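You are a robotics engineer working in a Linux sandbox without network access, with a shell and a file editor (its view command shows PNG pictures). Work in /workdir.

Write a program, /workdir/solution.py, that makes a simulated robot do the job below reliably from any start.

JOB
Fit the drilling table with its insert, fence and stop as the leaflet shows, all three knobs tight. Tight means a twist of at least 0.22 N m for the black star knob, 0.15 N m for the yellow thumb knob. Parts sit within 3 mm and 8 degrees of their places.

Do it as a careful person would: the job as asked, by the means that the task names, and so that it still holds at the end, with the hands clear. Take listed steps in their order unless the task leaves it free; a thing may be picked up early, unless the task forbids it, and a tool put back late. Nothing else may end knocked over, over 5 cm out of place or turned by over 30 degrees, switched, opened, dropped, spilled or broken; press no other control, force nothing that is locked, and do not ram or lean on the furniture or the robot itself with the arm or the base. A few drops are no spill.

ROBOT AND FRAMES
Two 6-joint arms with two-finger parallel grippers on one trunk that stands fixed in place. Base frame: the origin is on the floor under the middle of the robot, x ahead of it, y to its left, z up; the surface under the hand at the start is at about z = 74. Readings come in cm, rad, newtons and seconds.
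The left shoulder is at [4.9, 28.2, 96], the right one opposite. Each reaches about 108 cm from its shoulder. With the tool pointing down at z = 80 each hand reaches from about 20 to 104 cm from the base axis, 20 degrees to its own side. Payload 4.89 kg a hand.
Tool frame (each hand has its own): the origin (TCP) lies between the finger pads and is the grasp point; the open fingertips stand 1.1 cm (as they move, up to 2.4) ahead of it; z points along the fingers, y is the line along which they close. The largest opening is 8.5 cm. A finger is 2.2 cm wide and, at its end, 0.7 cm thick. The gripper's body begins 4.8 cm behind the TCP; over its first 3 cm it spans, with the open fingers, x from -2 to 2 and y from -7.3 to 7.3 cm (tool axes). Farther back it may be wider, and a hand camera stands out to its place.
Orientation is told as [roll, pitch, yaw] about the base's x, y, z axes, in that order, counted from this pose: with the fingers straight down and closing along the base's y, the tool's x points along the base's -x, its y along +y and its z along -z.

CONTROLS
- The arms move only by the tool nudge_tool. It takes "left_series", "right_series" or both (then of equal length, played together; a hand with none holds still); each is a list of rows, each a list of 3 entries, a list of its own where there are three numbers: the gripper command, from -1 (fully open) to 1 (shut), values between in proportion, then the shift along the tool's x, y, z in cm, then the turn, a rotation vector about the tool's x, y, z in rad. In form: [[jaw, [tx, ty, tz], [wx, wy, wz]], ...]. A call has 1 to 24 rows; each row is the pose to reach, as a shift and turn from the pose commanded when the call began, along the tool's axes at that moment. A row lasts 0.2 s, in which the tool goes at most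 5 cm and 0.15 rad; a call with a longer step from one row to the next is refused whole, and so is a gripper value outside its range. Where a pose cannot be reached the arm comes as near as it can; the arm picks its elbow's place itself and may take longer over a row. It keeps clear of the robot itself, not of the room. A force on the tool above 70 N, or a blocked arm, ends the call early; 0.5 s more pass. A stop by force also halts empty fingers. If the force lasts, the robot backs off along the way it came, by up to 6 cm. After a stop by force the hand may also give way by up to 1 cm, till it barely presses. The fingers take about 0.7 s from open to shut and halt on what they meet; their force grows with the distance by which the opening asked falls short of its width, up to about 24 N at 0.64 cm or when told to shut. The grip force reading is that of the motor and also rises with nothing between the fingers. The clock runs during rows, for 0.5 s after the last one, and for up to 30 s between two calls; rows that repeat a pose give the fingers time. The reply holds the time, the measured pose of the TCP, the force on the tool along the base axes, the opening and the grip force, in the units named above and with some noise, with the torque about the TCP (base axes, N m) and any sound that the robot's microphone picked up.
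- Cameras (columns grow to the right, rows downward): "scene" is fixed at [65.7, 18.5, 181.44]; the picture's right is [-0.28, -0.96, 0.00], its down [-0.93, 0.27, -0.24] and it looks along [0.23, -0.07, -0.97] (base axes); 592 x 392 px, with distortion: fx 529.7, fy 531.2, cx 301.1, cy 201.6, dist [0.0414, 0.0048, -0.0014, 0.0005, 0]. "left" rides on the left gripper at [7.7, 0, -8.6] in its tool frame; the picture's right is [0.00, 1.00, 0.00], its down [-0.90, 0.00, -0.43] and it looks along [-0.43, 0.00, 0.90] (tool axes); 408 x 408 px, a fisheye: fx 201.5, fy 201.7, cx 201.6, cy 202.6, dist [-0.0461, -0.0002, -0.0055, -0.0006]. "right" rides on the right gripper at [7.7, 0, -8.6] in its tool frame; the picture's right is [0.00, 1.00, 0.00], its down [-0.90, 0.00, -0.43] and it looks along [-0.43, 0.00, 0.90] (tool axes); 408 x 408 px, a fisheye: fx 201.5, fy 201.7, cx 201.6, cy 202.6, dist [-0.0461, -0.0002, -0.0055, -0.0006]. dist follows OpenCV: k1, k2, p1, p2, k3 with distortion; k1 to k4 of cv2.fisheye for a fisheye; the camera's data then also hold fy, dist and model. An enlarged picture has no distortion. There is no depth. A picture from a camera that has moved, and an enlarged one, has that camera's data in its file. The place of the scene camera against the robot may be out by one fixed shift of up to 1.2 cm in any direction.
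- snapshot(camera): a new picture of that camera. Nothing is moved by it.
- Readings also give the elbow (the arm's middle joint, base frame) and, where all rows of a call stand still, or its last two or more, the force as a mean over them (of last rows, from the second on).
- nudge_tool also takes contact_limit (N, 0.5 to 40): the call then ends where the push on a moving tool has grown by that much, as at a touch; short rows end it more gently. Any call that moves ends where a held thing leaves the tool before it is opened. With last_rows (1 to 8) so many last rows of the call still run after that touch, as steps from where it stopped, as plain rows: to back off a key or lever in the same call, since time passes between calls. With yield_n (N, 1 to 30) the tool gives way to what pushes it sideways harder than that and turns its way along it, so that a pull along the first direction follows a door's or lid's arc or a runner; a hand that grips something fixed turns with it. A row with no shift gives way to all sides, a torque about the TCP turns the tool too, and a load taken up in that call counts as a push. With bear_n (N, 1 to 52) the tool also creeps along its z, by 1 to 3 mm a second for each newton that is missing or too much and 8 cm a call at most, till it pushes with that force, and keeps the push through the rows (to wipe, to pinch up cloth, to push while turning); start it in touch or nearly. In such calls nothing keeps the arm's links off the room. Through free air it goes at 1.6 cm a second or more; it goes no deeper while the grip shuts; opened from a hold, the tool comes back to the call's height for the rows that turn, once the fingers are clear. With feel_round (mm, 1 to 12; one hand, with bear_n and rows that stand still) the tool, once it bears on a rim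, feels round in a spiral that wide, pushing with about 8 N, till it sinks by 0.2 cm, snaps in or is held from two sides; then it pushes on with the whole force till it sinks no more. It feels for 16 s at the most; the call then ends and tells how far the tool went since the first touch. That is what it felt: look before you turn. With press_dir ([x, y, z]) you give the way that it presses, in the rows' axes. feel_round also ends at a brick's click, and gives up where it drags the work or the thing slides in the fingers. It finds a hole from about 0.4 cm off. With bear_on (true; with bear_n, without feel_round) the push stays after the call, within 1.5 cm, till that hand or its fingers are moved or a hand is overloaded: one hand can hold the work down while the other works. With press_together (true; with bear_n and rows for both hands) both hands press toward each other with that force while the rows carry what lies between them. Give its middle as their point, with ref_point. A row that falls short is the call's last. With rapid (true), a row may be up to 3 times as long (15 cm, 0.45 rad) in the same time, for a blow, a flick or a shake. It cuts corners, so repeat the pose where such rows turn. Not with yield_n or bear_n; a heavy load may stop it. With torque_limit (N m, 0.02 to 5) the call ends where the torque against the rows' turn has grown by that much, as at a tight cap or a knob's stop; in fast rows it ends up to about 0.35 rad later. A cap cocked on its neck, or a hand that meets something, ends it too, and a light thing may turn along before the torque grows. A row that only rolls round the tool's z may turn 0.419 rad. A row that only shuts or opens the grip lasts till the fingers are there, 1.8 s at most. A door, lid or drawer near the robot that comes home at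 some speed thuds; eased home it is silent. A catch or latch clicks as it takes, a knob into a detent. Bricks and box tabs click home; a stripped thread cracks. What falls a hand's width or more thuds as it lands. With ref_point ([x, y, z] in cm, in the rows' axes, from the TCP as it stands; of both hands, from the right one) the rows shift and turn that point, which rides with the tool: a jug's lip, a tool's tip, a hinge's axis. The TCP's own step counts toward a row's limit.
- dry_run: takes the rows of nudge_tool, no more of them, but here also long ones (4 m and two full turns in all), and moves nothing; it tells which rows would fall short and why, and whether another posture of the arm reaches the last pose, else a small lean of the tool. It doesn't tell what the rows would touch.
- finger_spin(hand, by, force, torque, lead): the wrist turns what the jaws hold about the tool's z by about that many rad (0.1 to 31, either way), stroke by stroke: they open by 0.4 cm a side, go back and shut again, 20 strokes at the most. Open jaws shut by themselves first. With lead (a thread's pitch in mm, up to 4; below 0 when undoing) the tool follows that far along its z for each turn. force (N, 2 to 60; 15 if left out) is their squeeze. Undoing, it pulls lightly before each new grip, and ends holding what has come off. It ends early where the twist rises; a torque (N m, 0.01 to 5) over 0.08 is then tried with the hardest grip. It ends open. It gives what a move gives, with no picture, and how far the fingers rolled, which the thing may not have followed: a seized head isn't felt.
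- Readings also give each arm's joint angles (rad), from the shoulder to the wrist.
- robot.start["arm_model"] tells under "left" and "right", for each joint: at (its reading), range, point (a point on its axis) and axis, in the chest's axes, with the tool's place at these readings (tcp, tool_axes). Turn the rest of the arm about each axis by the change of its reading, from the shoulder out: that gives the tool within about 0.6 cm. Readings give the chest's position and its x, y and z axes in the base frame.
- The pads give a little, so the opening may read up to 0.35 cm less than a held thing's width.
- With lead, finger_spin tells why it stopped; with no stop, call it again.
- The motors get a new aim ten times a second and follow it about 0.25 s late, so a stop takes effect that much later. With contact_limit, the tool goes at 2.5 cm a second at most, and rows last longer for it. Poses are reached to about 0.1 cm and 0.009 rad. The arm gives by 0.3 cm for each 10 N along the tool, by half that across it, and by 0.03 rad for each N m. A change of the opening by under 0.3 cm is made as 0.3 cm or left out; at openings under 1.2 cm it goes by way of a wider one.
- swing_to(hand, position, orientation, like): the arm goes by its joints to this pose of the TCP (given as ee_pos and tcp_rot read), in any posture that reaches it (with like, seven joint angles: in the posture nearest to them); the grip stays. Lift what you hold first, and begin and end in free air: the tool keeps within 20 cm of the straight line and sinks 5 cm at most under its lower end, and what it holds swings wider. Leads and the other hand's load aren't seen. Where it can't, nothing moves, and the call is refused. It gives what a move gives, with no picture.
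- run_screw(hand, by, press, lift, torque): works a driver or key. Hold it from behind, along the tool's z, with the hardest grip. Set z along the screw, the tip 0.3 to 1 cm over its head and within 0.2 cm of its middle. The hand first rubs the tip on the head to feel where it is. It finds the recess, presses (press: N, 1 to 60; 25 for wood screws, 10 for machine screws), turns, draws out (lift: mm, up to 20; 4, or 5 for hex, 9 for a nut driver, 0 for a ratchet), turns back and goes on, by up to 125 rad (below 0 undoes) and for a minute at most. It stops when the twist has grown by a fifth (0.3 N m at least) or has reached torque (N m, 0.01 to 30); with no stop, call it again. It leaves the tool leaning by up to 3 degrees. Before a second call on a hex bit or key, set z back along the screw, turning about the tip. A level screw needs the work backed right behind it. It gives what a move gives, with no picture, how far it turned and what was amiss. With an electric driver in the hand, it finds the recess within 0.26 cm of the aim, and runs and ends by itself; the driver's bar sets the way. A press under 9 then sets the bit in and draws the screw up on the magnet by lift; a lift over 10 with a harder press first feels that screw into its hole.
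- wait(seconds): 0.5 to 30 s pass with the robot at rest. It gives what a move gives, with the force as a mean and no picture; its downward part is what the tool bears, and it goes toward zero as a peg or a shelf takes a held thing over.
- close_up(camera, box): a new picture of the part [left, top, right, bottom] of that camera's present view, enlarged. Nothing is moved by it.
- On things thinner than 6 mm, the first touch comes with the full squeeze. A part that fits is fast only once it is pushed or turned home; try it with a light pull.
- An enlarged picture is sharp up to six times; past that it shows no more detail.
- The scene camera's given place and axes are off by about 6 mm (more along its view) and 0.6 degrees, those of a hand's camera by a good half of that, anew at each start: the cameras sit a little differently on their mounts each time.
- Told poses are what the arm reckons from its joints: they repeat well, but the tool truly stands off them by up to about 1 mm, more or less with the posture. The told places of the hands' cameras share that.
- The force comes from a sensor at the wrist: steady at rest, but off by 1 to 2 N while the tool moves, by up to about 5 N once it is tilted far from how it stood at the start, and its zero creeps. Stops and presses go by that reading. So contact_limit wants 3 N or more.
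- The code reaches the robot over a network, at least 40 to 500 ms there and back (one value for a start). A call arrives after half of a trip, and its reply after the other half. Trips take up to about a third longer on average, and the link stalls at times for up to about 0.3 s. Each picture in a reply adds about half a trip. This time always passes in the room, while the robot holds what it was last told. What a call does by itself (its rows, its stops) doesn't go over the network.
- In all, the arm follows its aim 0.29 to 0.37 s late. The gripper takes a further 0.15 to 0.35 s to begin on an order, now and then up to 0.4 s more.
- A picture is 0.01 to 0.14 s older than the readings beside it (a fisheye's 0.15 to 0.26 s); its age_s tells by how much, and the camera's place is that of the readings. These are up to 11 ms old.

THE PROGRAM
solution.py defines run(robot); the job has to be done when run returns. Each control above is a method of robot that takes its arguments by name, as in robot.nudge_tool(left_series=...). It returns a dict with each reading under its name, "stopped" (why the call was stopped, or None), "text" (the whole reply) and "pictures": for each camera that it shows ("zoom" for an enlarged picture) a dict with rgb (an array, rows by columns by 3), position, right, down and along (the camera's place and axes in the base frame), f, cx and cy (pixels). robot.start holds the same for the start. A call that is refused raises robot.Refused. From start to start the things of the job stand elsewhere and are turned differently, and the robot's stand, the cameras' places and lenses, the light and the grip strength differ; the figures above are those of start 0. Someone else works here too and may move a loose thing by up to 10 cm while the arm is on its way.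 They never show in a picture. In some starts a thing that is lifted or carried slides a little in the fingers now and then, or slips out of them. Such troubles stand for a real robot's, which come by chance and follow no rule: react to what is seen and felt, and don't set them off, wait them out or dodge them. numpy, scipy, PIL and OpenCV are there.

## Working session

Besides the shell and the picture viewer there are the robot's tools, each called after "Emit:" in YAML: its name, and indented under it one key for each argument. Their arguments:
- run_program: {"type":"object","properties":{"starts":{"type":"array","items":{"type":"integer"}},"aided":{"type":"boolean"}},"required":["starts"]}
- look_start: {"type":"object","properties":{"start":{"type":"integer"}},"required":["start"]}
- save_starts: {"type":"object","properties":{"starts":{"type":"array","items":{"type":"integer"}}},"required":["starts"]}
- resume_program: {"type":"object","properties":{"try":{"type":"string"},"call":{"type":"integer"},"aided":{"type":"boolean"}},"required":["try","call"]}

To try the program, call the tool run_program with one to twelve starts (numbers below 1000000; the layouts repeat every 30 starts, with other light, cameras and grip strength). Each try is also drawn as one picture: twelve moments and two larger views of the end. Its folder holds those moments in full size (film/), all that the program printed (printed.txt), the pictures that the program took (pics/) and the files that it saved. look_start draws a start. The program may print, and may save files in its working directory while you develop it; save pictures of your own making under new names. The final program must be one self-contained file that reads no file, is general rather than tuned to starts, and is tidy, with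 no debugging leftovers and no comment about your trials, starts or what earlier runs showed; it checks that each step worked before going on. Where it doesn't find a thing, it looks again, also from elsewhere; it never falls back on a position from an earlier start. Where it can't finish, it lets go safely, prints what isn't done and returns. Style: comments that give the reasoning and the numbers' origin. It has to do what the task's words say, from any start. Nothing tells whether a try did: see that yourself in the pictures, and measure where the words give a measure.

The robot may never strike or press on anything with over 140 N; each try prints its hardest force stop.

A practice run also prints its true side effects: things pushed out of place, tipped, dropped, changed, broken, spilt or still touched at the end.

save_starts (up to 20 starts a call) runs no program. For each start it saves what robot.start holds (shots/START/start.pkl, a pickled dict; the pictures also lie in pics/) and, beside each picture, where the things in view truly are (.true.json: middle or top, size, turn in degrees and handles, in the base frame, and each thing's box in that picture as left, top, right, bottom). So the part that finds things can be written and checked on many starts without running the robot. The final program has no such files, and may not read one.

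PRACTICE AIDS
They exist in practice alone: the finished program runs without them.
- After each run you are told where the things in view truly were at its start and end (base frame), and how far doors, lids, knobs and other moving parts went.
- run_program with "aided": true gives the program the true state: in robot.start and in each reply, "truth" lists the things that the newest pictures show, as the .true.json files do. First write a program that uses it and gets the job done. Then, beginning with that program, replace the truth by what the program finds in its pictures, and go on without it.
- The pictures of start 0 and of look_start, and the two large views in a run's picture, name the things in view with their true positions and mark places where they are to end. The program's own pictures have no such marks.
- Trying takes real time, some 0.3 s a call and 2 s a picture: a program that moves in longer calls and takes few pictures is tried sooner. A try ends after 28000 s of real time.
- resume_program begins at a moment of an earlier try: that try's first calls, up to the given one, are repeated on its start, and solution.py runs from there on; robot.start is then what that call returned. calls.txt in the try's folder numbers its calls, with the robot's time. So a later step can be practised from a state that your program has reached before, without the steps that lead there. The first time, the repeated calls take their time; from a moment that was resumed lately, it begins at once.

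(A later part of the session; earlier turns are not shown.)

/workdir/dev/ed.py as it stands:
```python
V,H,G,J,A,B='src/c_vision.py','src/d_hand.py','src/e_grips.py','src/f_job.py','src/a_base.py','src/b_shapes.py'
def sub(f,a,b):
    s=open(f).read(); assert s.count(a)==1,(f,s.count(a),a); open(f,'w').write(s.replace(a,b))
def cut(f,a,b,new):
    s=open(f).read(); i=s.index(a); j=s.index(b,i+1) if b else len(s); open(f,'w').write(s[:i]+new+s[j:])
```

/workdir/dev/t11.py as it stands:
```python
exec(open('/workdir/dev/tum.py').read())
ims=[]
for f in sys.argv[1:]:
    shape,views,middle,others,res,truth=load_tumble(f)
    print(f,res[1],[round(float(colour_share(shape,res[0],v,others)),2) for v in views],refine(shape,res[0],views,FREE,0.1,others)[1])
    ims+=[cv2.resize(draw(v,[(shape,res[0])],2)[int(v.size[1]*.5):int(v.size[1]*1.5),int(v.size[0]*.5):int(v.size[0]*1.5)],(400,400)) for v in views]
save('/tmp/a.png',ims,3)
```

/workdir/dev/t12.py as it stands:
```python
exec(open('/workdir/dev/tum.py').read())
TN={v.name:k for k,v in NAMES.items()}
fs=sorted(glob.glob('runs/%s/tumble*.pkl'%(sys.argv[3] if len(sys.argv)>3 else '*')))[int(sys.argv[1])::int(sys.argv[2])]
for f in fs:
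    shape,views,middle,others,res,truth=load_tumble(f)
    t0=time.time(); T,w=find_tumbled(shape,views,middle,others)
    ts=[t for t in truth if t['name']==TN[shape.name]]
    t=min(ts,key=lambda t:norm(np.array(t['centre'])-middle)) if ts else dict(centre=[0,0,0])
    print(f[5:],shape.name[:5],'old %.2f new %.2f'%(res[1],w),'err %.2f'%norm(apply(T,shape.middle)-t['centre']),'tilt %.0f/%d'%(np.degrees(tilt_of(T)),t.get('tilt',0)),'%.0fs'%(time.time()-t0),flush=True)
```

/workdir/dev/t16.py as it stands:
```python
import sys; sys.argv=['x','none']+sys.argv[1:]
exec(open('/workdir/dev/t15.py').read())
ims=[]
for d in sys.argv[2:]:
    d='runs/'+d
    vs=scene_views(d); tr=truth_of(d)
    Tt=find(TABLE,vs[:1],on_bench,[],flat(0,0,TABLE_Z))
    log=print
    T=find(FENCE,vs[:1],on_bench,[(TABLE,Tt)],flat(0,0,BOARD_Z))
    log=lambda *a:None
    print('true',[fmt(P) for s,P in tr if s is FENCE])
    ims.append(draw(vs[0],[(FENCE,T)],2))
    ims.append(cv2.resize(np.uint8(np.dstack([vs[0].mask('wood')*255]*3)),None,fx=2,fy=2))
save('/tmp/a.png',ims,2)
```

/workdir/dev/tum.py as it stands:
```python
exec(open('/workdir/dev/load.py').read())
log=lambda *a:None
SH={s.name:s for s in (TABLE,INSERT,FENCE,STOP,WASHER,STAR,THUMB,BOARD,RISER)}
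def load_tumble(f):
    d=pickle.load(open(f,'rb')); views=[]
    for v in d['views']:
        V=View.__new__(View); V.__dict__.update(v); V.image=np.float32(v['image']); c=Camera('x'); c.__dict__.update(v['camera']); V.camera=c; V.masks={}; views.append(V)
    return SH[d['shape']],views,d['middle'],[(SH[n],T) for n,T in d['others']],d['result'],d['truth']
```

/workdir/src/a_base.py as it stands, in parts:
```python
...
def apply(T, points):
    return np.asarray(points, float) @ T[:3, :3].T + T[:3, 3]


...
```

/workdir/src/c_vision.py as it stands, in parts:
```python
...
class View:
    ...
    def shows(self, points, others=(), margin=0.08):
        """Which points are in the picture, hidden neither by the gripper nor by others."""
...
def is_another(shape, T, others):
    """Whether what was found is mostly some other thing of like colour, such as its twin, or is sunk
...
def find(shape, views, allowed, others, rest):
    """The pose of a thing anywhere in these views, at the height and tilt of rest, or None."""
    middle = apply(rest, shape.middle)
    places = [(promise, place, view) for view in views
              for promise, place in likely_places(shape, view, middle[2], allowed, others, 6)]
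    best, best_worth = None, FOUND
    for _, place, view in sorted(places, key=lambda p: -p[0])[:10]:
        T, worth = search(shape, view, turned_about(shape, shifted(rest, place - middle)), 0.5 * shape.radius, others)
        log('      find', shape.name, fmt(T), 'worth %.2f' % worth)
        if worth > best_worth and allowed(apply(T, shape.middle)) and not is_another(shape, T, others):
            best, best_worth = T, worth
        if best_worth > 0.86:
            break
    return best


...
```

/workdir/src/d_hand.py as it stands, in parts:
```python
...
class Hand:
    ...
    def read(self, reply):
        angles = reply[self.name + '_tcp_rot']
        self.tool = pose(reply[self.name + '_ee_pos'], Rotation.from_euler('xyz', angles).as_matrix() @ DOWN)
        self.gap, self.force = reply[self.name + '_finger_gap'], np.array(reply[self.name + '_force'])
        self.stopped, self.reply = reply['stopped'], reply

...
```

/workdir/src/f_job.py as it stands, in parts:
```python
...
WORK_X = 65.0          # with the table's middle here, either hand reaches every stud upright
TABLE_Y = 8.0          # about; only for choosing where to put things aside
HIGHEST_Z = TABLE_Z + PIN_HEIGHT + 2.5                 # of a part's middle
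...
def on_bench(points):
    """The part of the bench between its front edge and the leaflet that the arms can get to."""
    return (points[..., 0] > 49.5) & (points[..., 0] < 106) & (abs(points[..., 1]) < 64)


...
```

View /tmp/a.png

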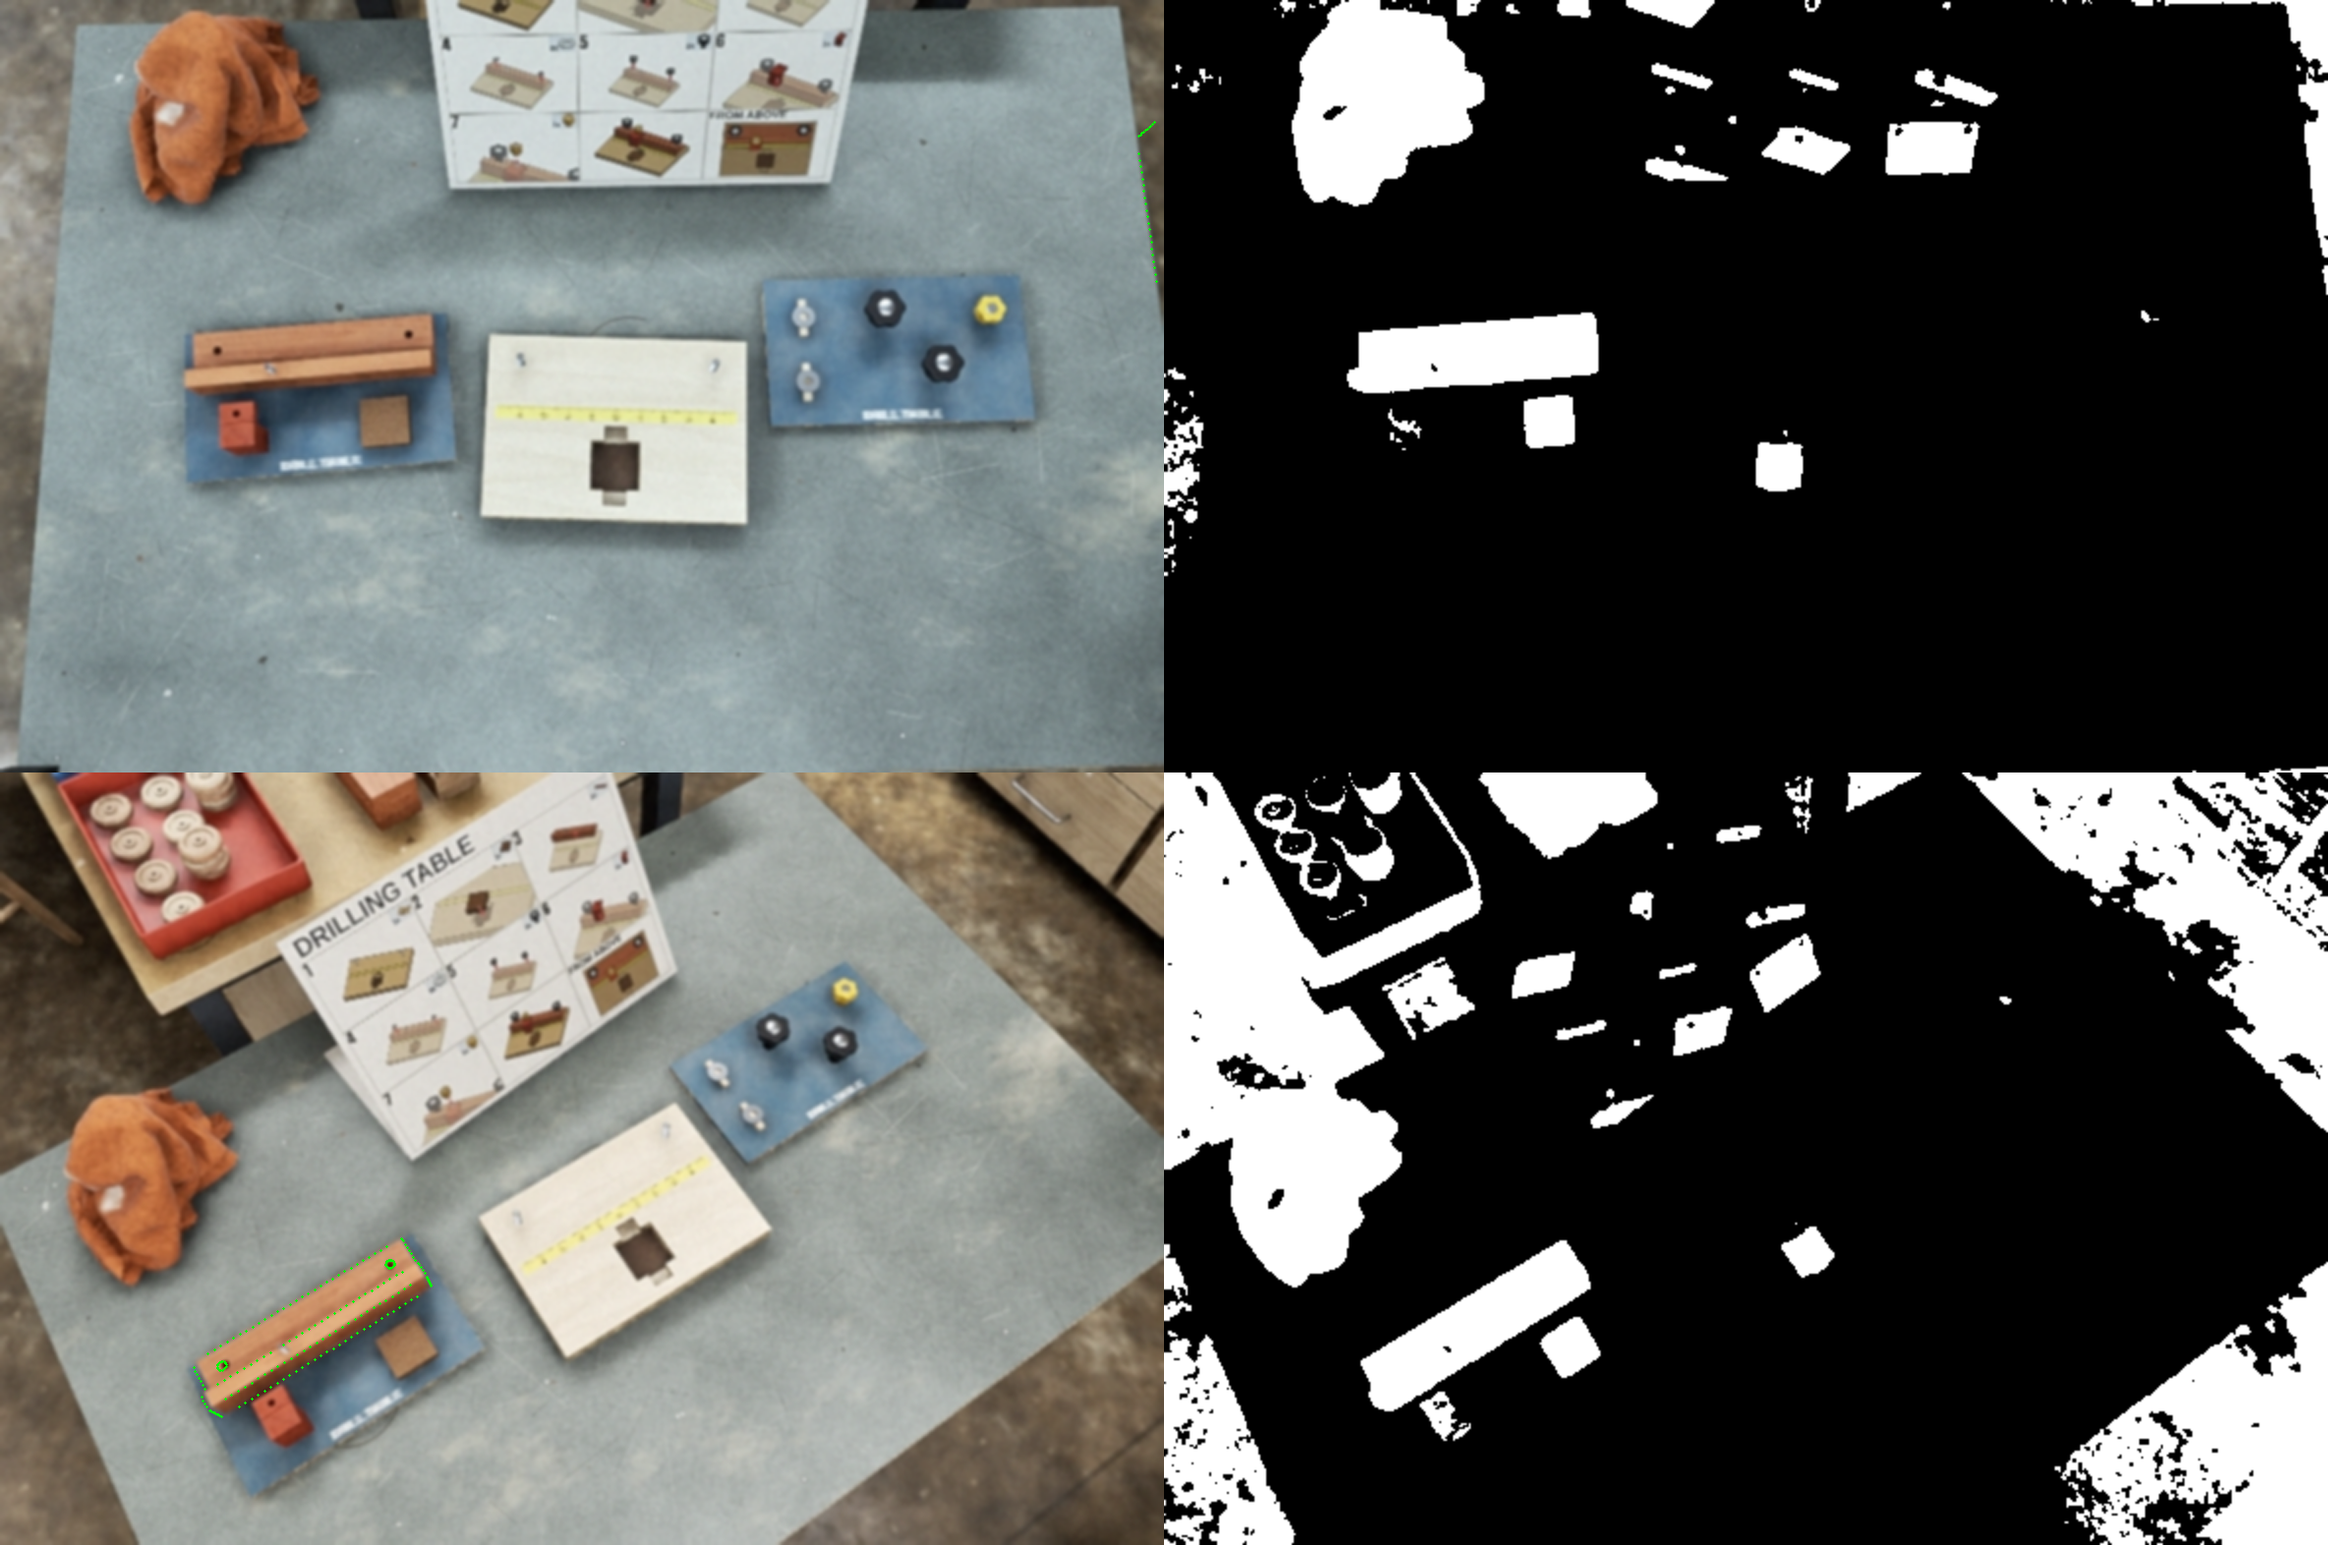

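```bash
cd /workdir && cat > /tmp/e.py <<'EOF'
exec(open('/workdir/dev/ed.py').read())
sub(V,"""        if worth > best_worth and allowed(apply(T, shape.middle)) and not is_another(shape, T, others):
""","""        in_view = view.shows(apply(T, shape.points)).mean() > 0.6      # any straight edge fits a sliver
        if worth > best_worth and in_view and allowed(apply(T, shape.middle)) and not is_another(shape, T, others):
""")
sub(J,"(abs(points[..., 1]) < 64)","(abs(points[..., 1] - TABLE_Y) < 56)")
sub(J,"TABLE_Y = 8.0          # about; only for choosing where to put things aside","TABLE_Y = 8.0          # about the middle of the bench, which is 120 cm wide")
EOF
python3 /tmp/e.py; python3 dev/t16.py 021_start3 035_start71; cat dev/stress.py dev/plan.sh dev/build.sh; python3 dev/t12.py 0 1 '035*'
```

```text
      find fence [91.94 39.43 74.9 ] yaw 0.059 tilt 0.000 worth 0.85
      find fence [91.94 39.42 74.9 ] yaw 0.059 tilt 0.000 worth 0.85
      find fence [86.17  7.64 74.9 ] yaw 3.066 tilt 0.000 worth 0.36
true ['[91.35 39.04 74.9 ] yaw 0.070 tilt 0.000']
      find fence [91.37 41.78 74.9 ] yaw 0.010 tilt 0.000 worth 0.68
      find fence [91.36 41.87 74.9 ] yaw 0.010 tilt 0.000 worth 0.77
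      find fence [85.2   8.99 74.9 ] yaw 3.135 tilt 0.000 worth 0.45
      find fence [111.97  10.1   74.9 ] yaw 3.133 tilt 0.000 worth 0.45
true ['[93.24 42.5  74.9 ] yaw 0.000 tilt 0.000']


# dev only: let parts go in mid-carry, to practise the recovery
SEED = 2
PLANS = [{'stop': 5}, {'star knob': 3}, {'thumb knob': 5}, {'insert': 5, 'fence': 2}, {'washer': 3}]
_state = {}
def _setup(start):
    if 'rng' not in _state:
        _state['rng'] = np.random.default_rng([SEED, int(abs(start['right_ee_pos'][0])*1000)])
        _state['plan'] = PLAN if PLAN else PLANS[_state['rng'].integers(len(PLANS))]
        print(_state['plan'])
PLAN = None
def STRESS(s, k):
    _setup(s.start); rng = _state['rng']
    for hand in s.job.hands:
        rows, part = k.get(hand.name+'_series'), hand.load
        if rows and part and _state.get('seating') and norm(rows[-1][1]) > 1:
            left = _state.setdefault(id(part), [_state['plan'].get(part.shape.name, 0)])
            _state['calls'] -= 1
            if left[0] > 0 and _state['calls'] == -1:
                left[0] -= 1
                at = rng.integers(len(rows)); at = max(0, at-2); jaw = max(-1., 1-(hand.gap+1.5)/4.25)
                rows = rows + rows[-1:]*6
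                r = s.robot.nudge_tool(**{hand.name+'_series': rows[:at]+[[jaw]+row[1:] for row in rows[at:at+5]][:24-at]})
                s.see(r)
                r = s.robot.nudge_tool(**{hand.name+'_series': [[jaw,[0,0,0],[0,0,0]]]*3}); s.n += 2
                log('DROP', part.shape.name, 'at', r[hand.name+'_ee_pos'])
                hand.opening = hand.gap+1.5
                return dict(r, stopped='the held thing left the tool')
_seat = Job.seat
def _seating(self, *a):
    _state['seating'], _state['calls'] = True, _state['rng'].choice([0, 1], p=[.75, .25])
    try: return _seat(self, *a)
    finally: _state['seating'] = False
Job.seat = _seating
Job.tighten = lambda self, *a: None
Job.push_back = lambda self, *a: None
NEEDS = {'insert': [], 'fence': ['insert'], 'washer': ['insert', 'fence'], 'star knob': ['insert', 'fence', 'washer'], 'stop': ['insert', 'fence'], 'thumb knob': ['insert', 'fence', 'stop']}
def _lenient(self, step, *a):
    if step.__name__ == 'fit' and not any(a[0].shape.name in NEEDS[n]+[n] for n in _state['plan']): return
    for _ in range(12):
        try:
            return step(*a)
        except (Retry, self.robot.Refused) as reason:
            if 'slipped' not in str(reason): print('Trying again:', reason)
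            log('RETRY', reason); self.let_go()
    raise Failed('trying again did not help')
Job.attempt = _lenient
cd /workdir && sh dev/build.sh dev/stress.py && sed -i "s/^PLAN = None/PLAN = $1/; s/^SEED = .*/SEED = $2/" solution.py
cd /workdir && cat src/[a-z]_*.py dev/log.py $1 > solution.py && python3 -m py_compile solution.py && wc -l solution.py
035_start68/tumble0125.pkl inser old 0.99 new 0.99 err 0.10 tilt 0/0 4s
035_start68/tumble0258.pkl stop old 0.96 new 0.96 err 0.14 tilt 90/90 8s
035_start68/tumble0377.pkl stop old 0.94 new 0.94 err 0.09 tilt 0/0 9s
035_start68/tumble0427.pkl stop old 0.93 new 0.93 err 0.08 tilt 5/4 8s
035_start68/tumble0478.pkl stop old 0.90 new 0.89 err 0.11 tilt 90/90 11s
035_start69/tumble0118.pkl inser old 0.97 new 0.97 err 0.12 tilt 1/0 4s
035_start69/tumble0252.pkl stop old 0.89 new 0.89 err 0.14 tilt 63/63 14s
035_start69/tumble0328.pkl stop old 0.91 new 0.91 err 0.11 tilt 4/4 17s
035_start69/tumble0374.pkl stop old 0.90 new 0.90 err 0.10 tilt 4/4 14s
035_start69/tumble0420.pkl stop old 0.94 new 0.94 err 0.10 tilt 3/4 14s
035_start70/tumble0122.pkl inser old 0.98 new 0.98 err 0.08 tilt 19/18 8s
035_start70/tumble0171.pkl inser old 0.98 new 0.98 err 0.12 tilt 161/18 8s
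035_start70/tumble0231.pkl inser old 0.93 new 0.36 err 4.47 tilt 59/0 9s
035_start71/tumble0100.pkl inser old 0.84 new 0.38 err 36.45 tilt 68/0 7s
035_start72/tumble0118.pkl inser old 0.98 new 0.98 err 0.04 tilt 1/0 9s
035_start72/tumble0254.pkl stop old 0.92 new 0.91 err 0.10 tilt 63/63 17s
035_start72/tumble0331.pkl stop old 0.92 new 0.93 err 0.09 tilt 0/0 17s
035_start72/tumble0384.pkl stop old 0.94 new 0.94 err 0.04 tilt 0/0 15s
035_start72/tumble0431.pkl stop old 0.94 new 0.94 err 0.04 tilt 0/0 14s
035_start73/tumble0120.pkl inser old 0.98 new 0.98 err 0.03 tilt 180/0 7s
035_start73/tumble0168.pkl inser old 0.79 new 0.25 err 21.54 tilt 111/180 7s
035_start73/tumble0177.pkl inser old 0.98 new 0.98 err 0.13 tilt 180/180 7s
035_start73/tumble0244.pkl inser old 0.91 new 0.90 err 0.09 tilt 20/160 6s
035_start73/tumble0390.pkl stop old 0.88 new 0.87 err 0.12 tilt 90/90 15s
035_start73/tumble0473.pkl stop old 0.91 new 0.90 err 0.08 tilt 0/0 22s
035_start73/tumble0525.pkl stop old 0.79 new 0.78 err 0.03 tilt 89/90 33s
035_start73/tumble0534.pkl stop old 0.79 new 0.78 err 0.13 tilt 90/90 24s
035_start73/tumble0544.pkl stop old 0.81 new 0.81 err 0.06 tilt 89/90 23s
035_start73/tumble0627.pkl stop old 0.86 new 0.86 err 0.10 tilt 0/0 14s
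```

```bash
cd /workdir && sh dev/plan.sh "{'insert': 4, 'washer': 2, 'star knob': 1}" 11
```

```text
1654 solution.py
```

Emit:
run_program:
  starts: [70,71,74,75,76,77]
  aided: true

```text
start 70: the program ran to its end; ended at 1238 s after 675 calls; force stops 0; side effects: none; picture: runs/036_start70/film.png
truly, at the start (base frame, cm): drilling table middle [87.2, 8.5, 76.7], turned -94.0 degrees; drilling insert middle [87.6, 35.2, 75.6], turned -91.0 degrees; drilling fence middle [95.6, 42.0, 78.1], turned -91.0 degrees; fence stop middle [88.1, 49.2, 77.5], turned -91.0 degrees; fence washer middle [89.5, -12.5, 75.8], turned -90.0 degrees; fence washer middle [96.5, -12.5, 75.8], turned -90.0 degrees; black star knob middle [96.5, -20.5, 76.9], turned -90.0 degrees; black star knob middle [90.5, -26.0, 76.9], turned -90.0 degrees; yellow thumb knob middle [96.5, -32.0, 76.3], turned -90.0 degrees
truly, at the end (base frame, cm): drilling table middle [65.0, 10.0, 76.7], turned -94.0 degrees; drilling insert middle [61.0, 10.3, 75.8], turned -94.0 degrees; drilling fence middle [70.4, 9.5, 79.7], turned -94.0 degrees; fence stop middle [88.1, 49.2, 77.5], turned -91.0 degrees; fence washer middle [70.8, -0.4, 78.1], turned -177.0 degrees; fence washer middle [72.2, 19.4, 78.1], turned -74.0 degrees; black star knob middle [70.8, -0.5, 81.1], turned -60.0 degrees; black star knob middle [72.2, 19.5, 81.1], turned -61.0 degrees; yellow thumb knob middle [96.5, -32.0, 76.3], turned -90.0 degrees
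{'insert': 4, 'washer': 2, 'star knob': 1}
Trying again: the insert has moved

start 71: the program ran to its end; ended at 879 s after 640 calls; force stops 0; side effects: none; picture: runs/036_start71/film.png
truly, at the start (base frame, cm): drilling table middle [86.4, 8.1, 76.7], turned -91.0 degrees; drilling insert middle [87.7, 35.4, 75.6], turned -90.0 degrees; drilling fence middle [95.6, 42.4, 78.1], turned -90.0 degrees; fence stop middle [87.9, 49.4, 77.5], turned -90.0 degrees; fence washer middle [89.5, -12.5, 75.8], turned -90.0 degrees; fence washer middle [96.5, -12.5, 75.8], turned -90.0 degrees; black star knob middle [96.5, -20.5, 76.9], turned -90.0 degrees; black star knob middle [90.5, -26.0, 76.9], turned -90.0 degrees; yellow thumb knob middle [96.5, -32.0, 76.3], turned -90.0 degrees; knob board middle [93.0, -22.5, 74.8], turned -90.0 degrees
truly, at the end (base frame, cm): drilling table middle [65.0, 8.5, 76.7], turned -91.0 degrees; drilling insert middle [61.0, 8.6, 75.8], turned -91.0 degrees; drilling fence middle [70.4, 8.4, 79.7], turned -91.0 degrees; fence stop middle [87.9, 49.4, 77.5], turned -90.0 degrees; fence washer middle [71.4, -1.6, 78.1], turned -133.0 degrees; black star knob middle [71.7, 18.4, 81.1], turned -120.0 degrees; black star knob middle [71.4, -1.6, 81.1], turned -120.0 degrees; yellow thumb knob middle [96.5, -32.0, 76.3], turned -90.0 degrees
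{'insert': 4, 'washer': 2, 'star knob': 1}

start 74: the program ran to its end; ended at 1165 s after 835 calls; force stops 0; side effects: none; picture: runs/036_start74/film.png
truly, at the start (base frame, cm): drilling table middle [88.8, 8.0, 76.7], turned -89.0 degrees; drilling insert middle [87.2, 33.7, 75.6], turned -94.0 degrees; drilling fence middle [95.5, 40.2, 78.1], turned -94.0 degrees; fence stop middle [88.3, 47.7, 77.5], turned -94.0 degrees; fence washer middle [89.0, -12.7, 75.8], turned -88.0 degrees; fence washer middle [96.0, -12.5, 75.8], turned -88.0 degrees; black star knob middle [96.2, -20.5, 76.9], turned -88.0 degrees; black star knob middle [90.4, -26.2, 76.9], turned -88.0 degrees; yellow thumb knob middle [96.6, -32.0, 76.3], turned -88.0 degrees
truly, at the end (base frame, cm): drilling table middle [64.9, 7.5, 76.7], turned -89.0 degrees; drilling insert middle [61.0, 7.5, 75.8], turned -89.0 degrees; drilling fence middle [70.3, 7.7, 79.7], turned -89.0 degrees; fence stop middle [88.3, 47.7, 77.5], turned -94.0 degrees; fence washer middle [71.5, -2.4, 78.1], turned -104.0 degrees; fence washer middle [71.2, 17.6, 78.1], turned 47.0 degrees; black star knob middle [71.3, 17.6, 81.1], turned -117.0 degrees; black star knob middle [71.6, -2.4, 81.1], turned -120.0 degrees; yellow thumb knob middle [96.6, -32.0, 76.3], turned -88.0 degrees
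{'insert': 4, 'washer': 2, 'star knob': 1}

start 75: the program ran to its end; ended at 1633 s after 1092 calls; force stops 0; side effects: none; picture: runs/036_start75/film.png
truly, at the start (base frame, cm): drilling table middle [89.1, 7.9, 76.7], turned -88.0 degrees; drilling insert middle [86.5, 33.5, 75.6], turned -89.0 degrees; drilling fence middle [94.3, 40.5, 78.1], turned -89.0 degrees; fence stop middle [86.5, 47.5, 77.5], turned -89.0 degrees; fence washer middle [89.5, -12.1, 75.8], turned -92.0 degrees; fence washer middle [96.5, -12.3, 75.8], turned -92.0 degrees; black star knob middle [96.1, -20.3, 76.9], turned -92.0 degrees; black star knob middle [89.9, -25.6, 76.9], turned -92.0 degrees; yellow thumb knob middle [95.7, -31.8, 76.3], turned -92.0 degrees; fence board middle [89.9, 40.5, 74.4], turned -89.0 degrees
truly, at the end (base frame, cm): drilling table middle [65.1, 7.0, 76.7], turned -88.0 degrees; drilling insert middle [61.1, 6.8, 75.8], turned 92.0 degrees; drilling fence middle [70.5, 7.1, 79.7], turned -88.0 degrees; fence stop middle [86.5, 41.3, 77.5], turned -90.0 degrees; fence washer middle [59.8, 45.9, 74.1], turned -83.0 degrees; fence washer middle [96.5, -12.3, 75.8], turned -92.0 degrees; black star knob middle [96.1, -20.3, 76.9], turned -92.0 degrees; black star knob middle [89.9, -25.6, 76.9], turned -92.0 degrees; yellow thumb knob middle [95.7, -31.8, 76.3], turned -92.0 degrees
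{'insert': 4, 'washer': 2, 'star knob': 1}
Trying again: the washer has moved
Trying again: the fingers closed to 0.0 cm on the washer
Trying again: the washer has moved
Trying again: the washer has moved
Trying again: the washer has moved
Trying again: the washer has moved
Trying again: the washer has moved
Trying again: the washer has moved
Trying again: the washer has moved
Trying again: the washer has moved
Stopped: trying again did not help. Not done: left washer, right washer, left star knob, right star knob, stop, thumb knob, table back in its place.

start 76: the program ran to its end; ended at 1512 s after 912 calls; force stops 0; side effects: none; picture: runs/036_start76/film.png
truly, at the start (base frame, cm): drilling table middle [86.1, 7.4, 76.7], turned -92.0 degrees; drilling insert middle [84.9, 34.2, 75.6], turned -105.0 degrees; drilling fence middle [94.3, 38.9, 78.1], turned -105.0 degrees; fence stop middle [88.8, 47.7, 77.5], turned -105.0 degrees; fence washer middle [89.4, -12.3, 75.8], turned -92.0 degrees; fence washer middle [96.4, -12.6, 75.8], turned -92.0 degrees; black star knob middle [96.2, -20.6, 76.9], turned -92.0 degrees; black star knob middle [90.0, -25.9, 76.9], turned -92.0 degrees; yellow thumb knob middle [95.8, -32.0, 76.3], turned -92.0 degrees; knob board middle [92.6, -22.4, 74.8], turned -92.0 degrees
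truly, at the end (base frame, cm): drilling table middle [65.1, 8.2, 76.7], turned -92.0 degrees; drilling insert middle [61.0, 8.3, 75.8], turned -92.0 degrees; drilling fence middle [70.4, 7.9, 79.7], turned -92.0 degrees; fence stop middle [88.8, 47.7, 77.5], turned -105.0 degrees; fence washer middle [71.2, -2.0, 78.1], turned -15.0 degrees; fence washer middle [72.0, 17.9, 78.1], turned 58.0 degrees; black star knob middle [71.2, -2.1, 81.1], turned -120.0 degrees; black star knob middle [71.9, 17.9, 81.1], turned -120.0 degrees; yellow thumb knob middle [95.8, -32.1, 76.3], turned -92.0 degrees
{'insert': 4, 'washer': 2, 'star knob': 1}

start 77: the program ran to its end; ended at 940 s after 647 calls; force stops 0; side effects: none; picture: runs/036_start77/film.png
truly, at the start (base frame, cm): drilling table middle [86.8, 7.3, 76.7], turned -85.0 degrees; drilling insert middle [88.9, 33.2, 75.6], turned -88.0 degrees; drilling fence middle [96.5, 40.5, 78.1], turned -88.0 degrees; fence stop middle [88.7, 47.2, 77.5], turned -88.0 degrees; fence washer middle [89.5, -12.5, 75.8], turned -90.0 degrees; fence washer middle [96.5, -12.5, 75.8], turned -90.0 degrees; black star knob middle [96.5, -20.5, 76.9], turned -90.0 degrees; black star knob middle [90.5, -26.0, 76.9], turned -90.0 degrees; yellow thumb knob middle [96.5, -32.0, 76.3], turned -90.0 degrees; knob board middle [93.0, -22.5, 74.8], turned -90.0 degrees
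truly, at the end (base frame, cm): drilling table middle [65.2, 5.5, 76.7], turned -86.0 degrees; drilling insert middle [61.1, 5.2, 75.8], turned -86.0 degrees; drilling fence middle [70.5, 6.0, 79.7], turned -86.0 degrees; fence stop middle [88.7, 47.2, 77.5], turned -88.0 degrees; fence washer middle [72.5, -3.9, 78.1], turned -87.0 degrees; black star knob middle [70.9, 16.0, 81.1], turned -120.0 degrees; black star knob middle [72.4, -3.9, 81.1], turned -60.0 degrees; yellow thumb knob middle [96.5, -32.0, 76.3], turned -90.0 degrees
{'insert': 4, 'washer': 2, 'star knob': 1}
```

```bash
cd /workdir && sh dev/story.sh 036_start75 | tail -70; cat dev/story.sh
```

```text
  make out washer  tilt 1.273 [81.76 42.54 74.99] from [82.9 42.7 76.5] worth 0.86
rescue washer cost 4.27 lean 1.40 22 to tilt 1.57
pick washer yaw -0.00 lean 1.40 tilt -0.13
  pregrasp matched 0.52
  down to 0.50
RETRY the fingers closed to 0.0 cm on the washer
  measure washer [80.88 41.79 75.18] yaw 0.514 tilt 1.273 worth 0.39
  make out washer  tilt 1.204 [81.5  41.71 76.05] from [82.9 42.3 76.5] worth 0.81
  make out washer  tilt 1.193 [91.13 42.63 75.99] from [89.6 40.9 76.5] worth 0.31
  make out washer  tilt 1.767 [81.39 38.13 74.58] from [83.1 38.4 76.5] worth 0.62
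rescue washer cost 4.12 lean 1.40 0 to tilt 1.57
pick washer yaw -0.02 lean 1.40 tilt -0.23
  pregrasp matched 0.46
RETRY the washer has moved
  measure washer [81.07 40.76 75.51] yaw -0.097 tilt 1.204 worth 0.50
  make out washer  tilt 1.213 [81.59 41.61 75.75] from [83.  41.5 76.5] worth 0.84
rescue washer cost 4.07 lean 1.40 0 to tilt 1.57
pick washer yaw 0.01 lean 1.40 tilt -0.19
  pregrasp matched 0.32
RETRY the washer has moved
  measure washer [81.25 38.85 76.91] yaw -0.016 tilt 1.213 worth 0.62
  measure washer [80.77 39.22 78.27] yaw -0.016 tilt 1.213 worth 0.69
  measure washer [80.63 39.27 78.58] yaw -0.016 tilt 1.213 matched 0.55
  make out washer  tilt 1.918 [81.66 42.35 75.46] from [83.  41.5 76.5] worth 0.84
rescue washer cost 4.11 lean 1.40 0 to tilt 1.57
pick washer yaw 0.07 lean 1.40 tilt -0.21
  pregrasp matched 0.38
RETRY the washer has moved
  measure washer [81.29 39.89 75.25] yaw 0.142 tilt 1.224 worth 0.58
  measure washer [81.79 38.53 75.77] yaw 0.142 tilt 1.224 worth 0.47
  make out washer  tilt 1.957 [81.81 41.75 77.04] from [82.9 42.3 76.5] worth 0.60
  make out washer  tilt 1.198 [90.53 42.41 77.11] from [89.4 41.8 76.5] worth 0.25
  make out washer  tilt 1.772 [81.42 37.5  74.46] from [83.1 38.4 76.5] worth 0.64
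  make out washer  tilt 2.683 [82.73 39.42 75.69] from [85.2 42.8 76.5] worth 0.45
  make out washer  tilt 1.546 [71.59 19.63 75.64] from [72.7 22.4 76.5] worth 0.00
  make out washer  tilt 1.305 [81.92 42.57 74.85] from [85.1 40.4 76.5] worth 0.87
rescue washer cost 4.07 lean 1.40 2 to tilt 1.57
pick washer yaw 0.01 lean 1.40 tilt -0.11
  pregrasp matched 0.41
RETRY the washer has moved
  measure washer [80.92 41.04 75.31] yaw -0.556 tilt 1.305 worth 0.33
  make out washer  tilt 1.954 [81.72 41.59 77.3 ] from [82.9 42.3 76.5] worth 0.61
  make out washer  tilt 1.265 [90.72 41.96 76.56] from [89.5 41.8 76.5] worth 0.30
  make out washer  tilt 1.809 [81.7  38.07 76.39] from [83.1 38.4 76.5] worth 0.73
rescue washer cost 4.11 lean 1.50 0 to tilt 1.57
pick washer yaw 0.07 lean 1.50 tilt -0.22
  pregrasp matched 0.33
RETRY the washer has moved
  measure washer [79.9  38.63 78.54] yaw 0.176 tilt 1.332 worth 0.52
  make out washer  tilt 1.729 [82.26 38.08 74.73] from [83.1 38.4 76.5] worth 0.73
  make out washer  tilt 1.225 [81.86 41.32 74.93] from [82.9 42.3 76.5] worth 0.86
rescue washer cost 4.09 lean 1.40 2 to tilt 1.57
pick washer yaw 0.03 lean 1.40 tilt -0.18
  pregrasp matched 0.35
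RETRY the washer has moved
  measure washer [81.33 38.35 75.18] yaw -0.456 tilt 1.225 worth 0.46
  make out washer  tilt 1.308 [81.86 43.6  74.45] from [82.9 42.3 76.5] worth 0.85
drag washer [81.6 43.6 78. ] [-4.  0.  0.]
   TRUTH #1014 fence board [89.7, 39.6, 74.4] -87.0 0
  make out washer  tilt 1.277 [81.5  41.67 74.83] from [82.7 41.5 76.5] worth 0.88
rescue washer cost 4.36 lean 1.80 0 to tilt 1.57
pick washer yaw 0.05 lean 1.80 tilt -0.53
  pregrasp matched 0.34
RETRY the washer has moved
  measure washer [80.95 41.81 74.77] yaw 0.109 tilt 1.277 worth 0.49
  make out washer  tilt 1.235 [81.28 42.85 75.38] from [82.7 41.5 76.5] worth 0.87
rescue washer cost 4.08 lean 1.40 0 to tilt 1.57
pick washer yaw 0.01 lean 1.40 tilt -0.18
  pregrasp matched 0.44
RETRY the washer has moved
# story.sh run : condensed account of the recoveries
grep -v '^    \(left\|right\)\|update\|twist\|find \|measure table\|aslant\|survey\|grey\|calib\|base matched\|hold \|  measure .*worth 0.[789]\|  measure .*worth 1\|  measure .*matched [01].[089]\|STOP.*left the tool\|pregrasp matched [01].[0789]\|down to -*0.0\|slipped out\|^PLACE\|  seek\|proud -*0.0' runs/$1/log.txt | awk '/TRUTH/{t[n++]=$0; next} {if($0 ~ /^DROP|make out/ && n) print t[n-1]; n=0; print}' | sed 's/\(make out [a-z ]*\)\[[^]]*\] yaw [^ ]*/\1/; s/ from \(\[[^]]*\]\) \[[^]]*\]/ from \1/' | cut -c1-130
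```

```bash
cd /workdir && sh dev/story.sh 036_start75 | grep -n -A45 "pick washer" | head -70; ls runs/036_start75/*.pkl
```

```text
24:pick washer yaw -0.00 lean 0.00 tilt -0.00
25-   TRUTH #406 fence washer [76.1, 11.2, 74.1] -66.0 180
26-DROP washer at [71.03, 17.23, 84.66]
27-  make out washer  tilt 0.011 [76.2  11.2  74.23] from [75.8 11.3 76.5] worth 0.86
28-rescue washer cost 0.04 lean 0.00 4 to tilt 0.00
29:pick washer yaw -0.03 lean 0.00 tilt -0.00
30-  down to 0.40
31-   TRUTH #458 fence washer [59.8, 45.9, 74.1] -83.0 180
32-  make out washer  tilt 3.017 [83.05 40.57 74.59] from [82.9 41.8 76.5] worth 0.68
33-   TRUTH #484 fence stop [86.8, 42.3, 77.5] -92.0 0
34-  make out washer  tilt 1.518 [81.99 43.01 75.47] from [89.4 47.4 76.5] worth 0.31
35-  make out washer  tilt 1.221 [81.73 37.65 75.26] from [82.9 37.8 76.5] worth 0.83
36-rescue washer cost 4.29 lean 1.40 23 to tilt 1.57
37:pick washer yaw 0.03 lean 1.40 tilt -0.18
38-  pregrasp matched 0.47
39-RETRY the washer has moved
40-  measure washer [80.75 40.54 75.24] yaw 0.281 tilt 1.221 worth 0.26
41-  make out washer  tilt 1.758 [81.89 40.29 75.26] from [82.9 42.7 76.5] worth 0.69
42-  make out washer  tilt 1.997 [89.96 43.68 78.48] from [89.4 42.9 76.5] worth 0.25
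43-  make out washer  tilt 1.285 [82.03 36.83 74.37] from [82.9 37.8 76.5] worth 0.86
44-drag washer [81.8 36.8 77.9] [-4.  0.  0.]
45-  make out washer  tilt 1.230 [90.42 42.99 77.13] from [89.4 42.9 76.5] worth 0.26
46-  make out washer  tilt 1.273 [81.76 42.54 74.99] from [82.9 42.7 76.5] worth 0.86
47-rescue washer cost 4.27 lean 1.40 22 to tilt 1.57
48:pick washer yaw -0.00 lean 1.40 tilt -0.13
49-  pregrasp matched 0.52
50-  down to 0.50
51-RETRY the fingers closed to 0.0 cm on the washer
52-  measure washer [80.88 41.79 75.18] yaw 0.514 tilt 1.273 worth 0.39
53-  make out washer  tilt 1.204 [81.5  41.71 76.05] from [82.9 42.3 76.5] worth 0.81
54-  make out washer  tilt 1.193 [91.13 42.63 75.99] from [89.6 40.9 76.5] worth 0.31
55-  make out washer  tilt 1.767 [81.39 38.13 74.58] from [83.1 38.4 76.5] worth 0.62
56-rescue washer cost 4.12 lean 1.40 0 to tilt 1.57
57:pick washer yaw -0.02 lean 1.40 tilt -0.23
58-  pregrasp matched 0.46
59-RETRY the washer has moved
60-  measure washer [81.07 40.76 75.51] yaw -0.097 tilt 1.204 worth 0.50
61-  make out washer  tilt 1.213 [81.59 41.61 75.75] from [83.  41.5 76.5] worth 0.84
62-rescue washer cost 4.07 lean 1.40 0 to tilt 1.57
63:pick washer yaw 0.01 lean 1.40 tilt -0.19
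64-  pregrasp matched 0.32
65-RETRY the washer has moved
66-  measure washer [81.25 38.85 76.91] yaw -0.016 tilt 1.213 worth 0.62
67-  measure washer [80.77 39.22 78.27] yaw -0.016 tilt 1.213 worth 0.69
68-  measure washer [80.63 39.27 78.58] yaw -0.016 tilt 1.213 matched 0.55
69-  make out washer  tilt 1.918 [81.66 42.35 75.46] from [83.  41.5 76.5] worth 0.84
70-rescue washer cost 4.11 lean 1.40 0 to tilt 1.57
71:pick washer yaw 0.07 lean 1.40 tilt -0.21
72-  pregrasp matched 0.38
73-RETRY the washer has moved
74-  measure washer [81.29 39.89 75.25] yaw 0.142 tilt 1.224 worth 0.58
75-  measure washer [81.79 38.53 75.77] yaw 0.142 tilt 1.224 worth 0.47
76-  make out washer  tilt 1.957 [81.81 41.75 77.04] from [82.9 42.3 76.5] worth 0.60
77-  make out washer  tilt 1.198 [90.53 42.41 77.11] from [89.4 41.8 76.5] worth 0.25
78-  make out washer  tilt 1.772 [81.42 37.5  74.46] from [83.1 38.4 76.5] worth 0.64
79-  make out washer  tilt 2.683 [82.73 39.42 75.69] from [85.2 42.8 76.5] worth 0.45
80-  make out washer  tilt 1.546 [71.59 19.63 75.64] from [72.7 22.4 76.5] worth 0.00
81-  make out washer  tilt 1.305 [81.92 42.57 74.85] from [85.1 40.4 76.5] worth 0.87
82-rescue washer cost 4.07 lean 1.40 2 to tilt 1.57
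83:pick washer yaw 0.01 lean 1.40 tilt -0.11
84-  pregrasp matched 0.41
85-RETRY the washer has moved
86-  measure washer [80.92 41.04 75.31] yaw -0.556 tilt 1.305 worth 0.33
87-  make out washer  tilt 1.954 [81.72 41.59 77.3 ] from [82.9 42.3 76.5] worth 0.61
88-  make out washer  tilt 1.265 [90.72 41.96 76.56] from [89.5 41.8 76.5] worth 0.30
89-  make out washer  tilt 1.809 [81.7  38.07 76.39] from [83.1 38.4 76.5] worth 0.73
90-rescue washer cost 4.11 lean 1.50 0 to tilt 1.57
91:pick washer yaw 0.07 lean 1.50 tilt -0.22
92-  pregrasp matched 0.33
93-RETRY the washer has moved
runs/036_start75/tumble0119.pkl
runs/036_start75/tumble0167.pkl
runs/036_start75/tumble0226.pkl
runs/036_start75/tumble0286.pkl
runs/036_start75/tumble0432.pkl
runs/036_start75/tumble0482.pkl
runs/036_start75/tumble0491.pkl
runs/036_start75/tumble0500.pkl
runs/036_start75/tumble0545.pkl
runs/036_start75/tumble0554.pkl
runs/036_start75/tumble0563.pkl
runs/036_start75/tumble0592.pkl
runs/036_start75/tumble0601.pkl
runs/036_start75/tumble0650.pkl
runs/036_start75/tumble0659.pkl
runs/036_start75/tumble0668.pkl
runs/036_start75/tumble0710.pkl
runs/036_start75/tumble0752.pkl
runs/036_start75/tumble0794.pkl
runs/036_start75/tumble0803.pkl
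runs/036_start75/tumble0812.pkl
runs/036_start75/tumble0827.pkl
runs/036_start75/tumble0836.pkl
runs/036_start75/tumble0848.pkl
runs/036_start75/tumble0887.pkl
runs/036_start75/tumble0896.pkl
runs/036_start75/tumble0905.pkl
runs/036_start75/tumble0959.pkl
runs/036_start75/tumble0968.pkl
runs/036_start75/tumble1007.pkl
runs/036_start75/tumble1037.pkl
runs/036_start75/tumble1082.pkl
```

```bash
cd /workdir && grep -n -B2 -A62 "rescue washer cost 0.04" runs/036_start75/log.txt | cut -c1-220; python3 dev/t11.py runs/036_start75/tumble0432.pkl runs/036_start75/tumble0500.pkl runs/036_start75/tumble0563.pkl
```

```text
457-  update washer [76.21 11.19 74.07] yaw -1.076 tilt 0.000 by [ 0.007 -0.002 -0.008]
458-PLACE washer [ 4.75 -6.15 -3.93] tilt 0.000 askew 0.000
459:rescue washer cost 0.04 lean 0.00 4 to tilt 0.00
460-pick washer yaw -0.03 lean 0.00 tilt -0.00
461-    left t=661.7 [74.62 12.04 85.32] F [ 0.3 -0.2  0.2] gap 2.97  
462-    left t=663.5 [76.2  11.23 86.78] F [-0.3  0.   0.2] gap 2.97  
463-    left t=668.4 [76.2  11.22 77.54] F [-0.4 -0.2  0.6] gap 2.97  {'contact_limit': 7}
464-  pregrasp matched 1.00
465-  update washer [76.2  11.2  74.07] yaw -1.076 tilt 0.000 by [-0.009  0.008 -0.   ]
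466-    left t=669.5 [76.2  11.22 77.55] F [-0.4 -0.2  0.6] gap 2.97  
467-    left t=672.4 [76.19 11.22 76.38] F [-0.4  0.1  0.8] gap 2.97 stopped in row 11 (left hand): the force on the tool changed by as muc {'contact_limit': 4}
468-    left t=673.9 [76.19 11.22 76.38] F [-0.6  0.2  2.8] gap 2.97  {'bear_n': 3, 'press_dir': [-0.0, -0.0, 0.9999999999999999]}
469-  down to 0.40
470-    left t=675.8 [76.19 11.23 76.43] F [-0.4  0.2  3.5] gap 2.39  
471-   TRUTH #454 fence washer [76.1, 11.2, 75.5] -66.0 180
472-    left t=677.3 [76.17 11.15 77.78] F [0.  0.3 0. ] gap 2.39  
473-  hold fits 0.99 0.99 [-0.02  0.    0.02] [ 0.001  0.    -0.   ]
474-  hold washer [-0.01  0.04  0.  ] [0. 0. 0.] matched 0.99
475-   TRUTH #457 fence washer [59.8, 45.9, 82.3] -64.0 180
476-    left t=681.7 [59.87 45.95 84.57] F [ 0.1 -0.4 -0.4] gap 2.39  
477-   TRUTH #458 fence washer [59.8, 45.9, 74.1] -83.0 180
478-   STOP #458 nudge_tool stopped in row 10 (left hand): the held thing left the tool; the commanded pose is now the measured one
479-    left t=684.1 [59.93 45.94 79.95] F [ 0.1 -0.2  0. ] gap 0.0 stopped in row 10 (left hand): the held thing left the tool; the comma {'contact_limit': 7}
480-RETRY the washer slipped out of the fingers
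481-    left t=685.7 [59.91 45.93 79.94] F [ 0.1 -0.2  0. ] gap 0.81  
482-    left t=687.0 [59.92 45.93 90.04] F [ 0.2 -0.1 -0.7] gap 0.81  
483-    left t=689.3 [59.93 45.92 90.04] F [ 0.  -0.1 -0.4] gap 8.49  
484-    right t=690.6 [ 52.18 -48.12 101.83] F [-0.3  0.2 -0.3] gap 8.49  
485-    left t=692.3 [ 52.01  48.01 102.03] F [ 0.3  0.1 -0.1] gap 8.49  
486-  seek washer [(0.41, [83.0, 42.0]), (0.43, [89.0, 47.0]), (0.4, [83.0, 43.0]), (0.43, [89.0, 48.0]), (0.4, [83.0, 38.0]), (0.7, [95.0, -32.0]), (0.41, [66.0, 19.0]), (0.4, [70.0, 19.0])]
487-    left t=699.2 [81.79 41.91 85.97] F [ 0.   0.  -0.1] gap 8.49  
488-    left t=702.9 [81.47 37.87 86.  ] F [ 0.   0.3 -0.6] gap 8.49  
489-    left t=708.2 [82.25 39.19 84.22] F [-0.9  0.2  0.1] gap 8.49  
490-  make out washer [83.06 40.58 74.74] yaw -0.573 tilt 3.017 [83.05 40.57 74.59] from [82.9 41.8 76.5] [82.9 38.4 74.8] worth 0.68
491-   TRUTH #484 fence stop [86.8, 42.3, 77.5] -92.0 0
492-    left t=718.1 [88.4  47.47 85.99] F [-0.4 -0.3  0.3] gap 8.49  
493-    left t=721.8 [84.63 43.07 85.97] F [0.1 0.1 0. ] gap 8.49  
494-    left t=727.2 [83.46 44.25 85.06] F [ 0.  -0.3  0. ] gap 8.49  
495-  make out washer [81.85 43.04 75.47] yaw -0.493 tilt 1.518 [81.99 43.01 75.47] from [89.4 47.4 76.5] [83.7 43.5 75.3] worth 0.31
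496-    left t=733.7 [81.89 37.9  86.  ] F [-0.2 -0.1 -0.4] gap 8.49  
497-    left t=737.4 [81.42 37.5  86.02] F [ 0.2  0.3 -0.2] gap 8.49  
498-    left t=742.7 [82.29 39.22 84.29] F [-0.6  0.2 -0.1] gap 8.49  
499-  make out washer [81.59 37.64 75.21] yaw 0.281 tilt 1.221 [81.73 37.65 75.26] from [82.9 37.8 76.5] [82.9 38.4 74.8] worth 0.83
500-  update washer [81.59 37.64 75.21] yaw 0.281 tilt 1.221 by [21.644 -8.315 -2.384]
501-    left t=753.9 [61.52  5.31 92.03] F [-0.1  0.7 -0.5] gap 8.49  
502-  measure table [65.07  6.96 76.5 ] yaw 0.035 tilt 0.000 worth 0.99
503-    left t=757.6 [61.6   8.69 91.97] F [0.4 0.1 0.1] gap 8.49  
504-  measure table [65.1   6.96 76.5 ] yaw 0.034 tilt 0.000 worth 0.99
505-  measure table [65.09  6.96 76.5 ] yaw 0.034 tilt 0.000 matched 0.98
506-  update table [65.09  6.96 76.5 ] yaw 0.034 tilt 0.000 by [-0.013  0.     0.   ]
507-  update fence [68.4  7.  76.5] yaw 0.035 tilt 0.000 by [-0.013 -0.     0.   ]
508-  update insert [61.09  6.82 75.1 ] yaw 0.034 tilt 0.000 by [-0.013  0.001  0.   ]
509-PLACE washer [11.04 20.1  -2.79] tilt 1.221 askew 0.000
510-rescue washer cost 4.29 lean 1.40 23 to tilt 1.57
511-pick washer yaw 0.03 lean 1.40 tilt -0.18
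512-    left t=760.3 [61.6   8.7  91.97] F [0.3 0.2 0.1] gap 3.04  
513-    left t=763.8 [81.42 37.74 87.  ] F [-0.5  0.   0.9] gap 3.04  
514-    left t=768.0 [81.44 37.76 79.75] F [0.4 0.9 0.8] gap 3.04  {'contact_limit': 7}
515-  pregrasp matched 0.47
516-RETRY the washer has moved
517-    left t=769.9 [81.44 37.75 79.76] F [-0.1  0.6  0.5] gap 3.84  
518-    left t=771.2 [81.4  37.75 90.03] F [0.1 0.7 0.1] gap 3.84  
519-    left t=775.4 [61.55  5.32 92.  ] F [ 0.   0.8 -0.1] gap 3.84  
520-  measure table [65.09  6.94 76.5 ] yaw 0.035 tilt 0.000 worth 0.98
521-    left t=779.2 [61.58  8.66 92.03] F [-0.3 -0.1 -0.1] gap 3.84  
runs/036_start75/tumble0432.pkl 0.8601398601398601 [1.0, 1.0, 1.0] 0.8601398601398601
runs/036_start75/tumble0500.pkl 0.8305647840531561 [0.29, 0.58, 0.79] 0.8208469055374593
runs/036_start75/tumble0563.pkl 0.8571428571428571 [0.48, 0.57, 0.48] 0.835
```

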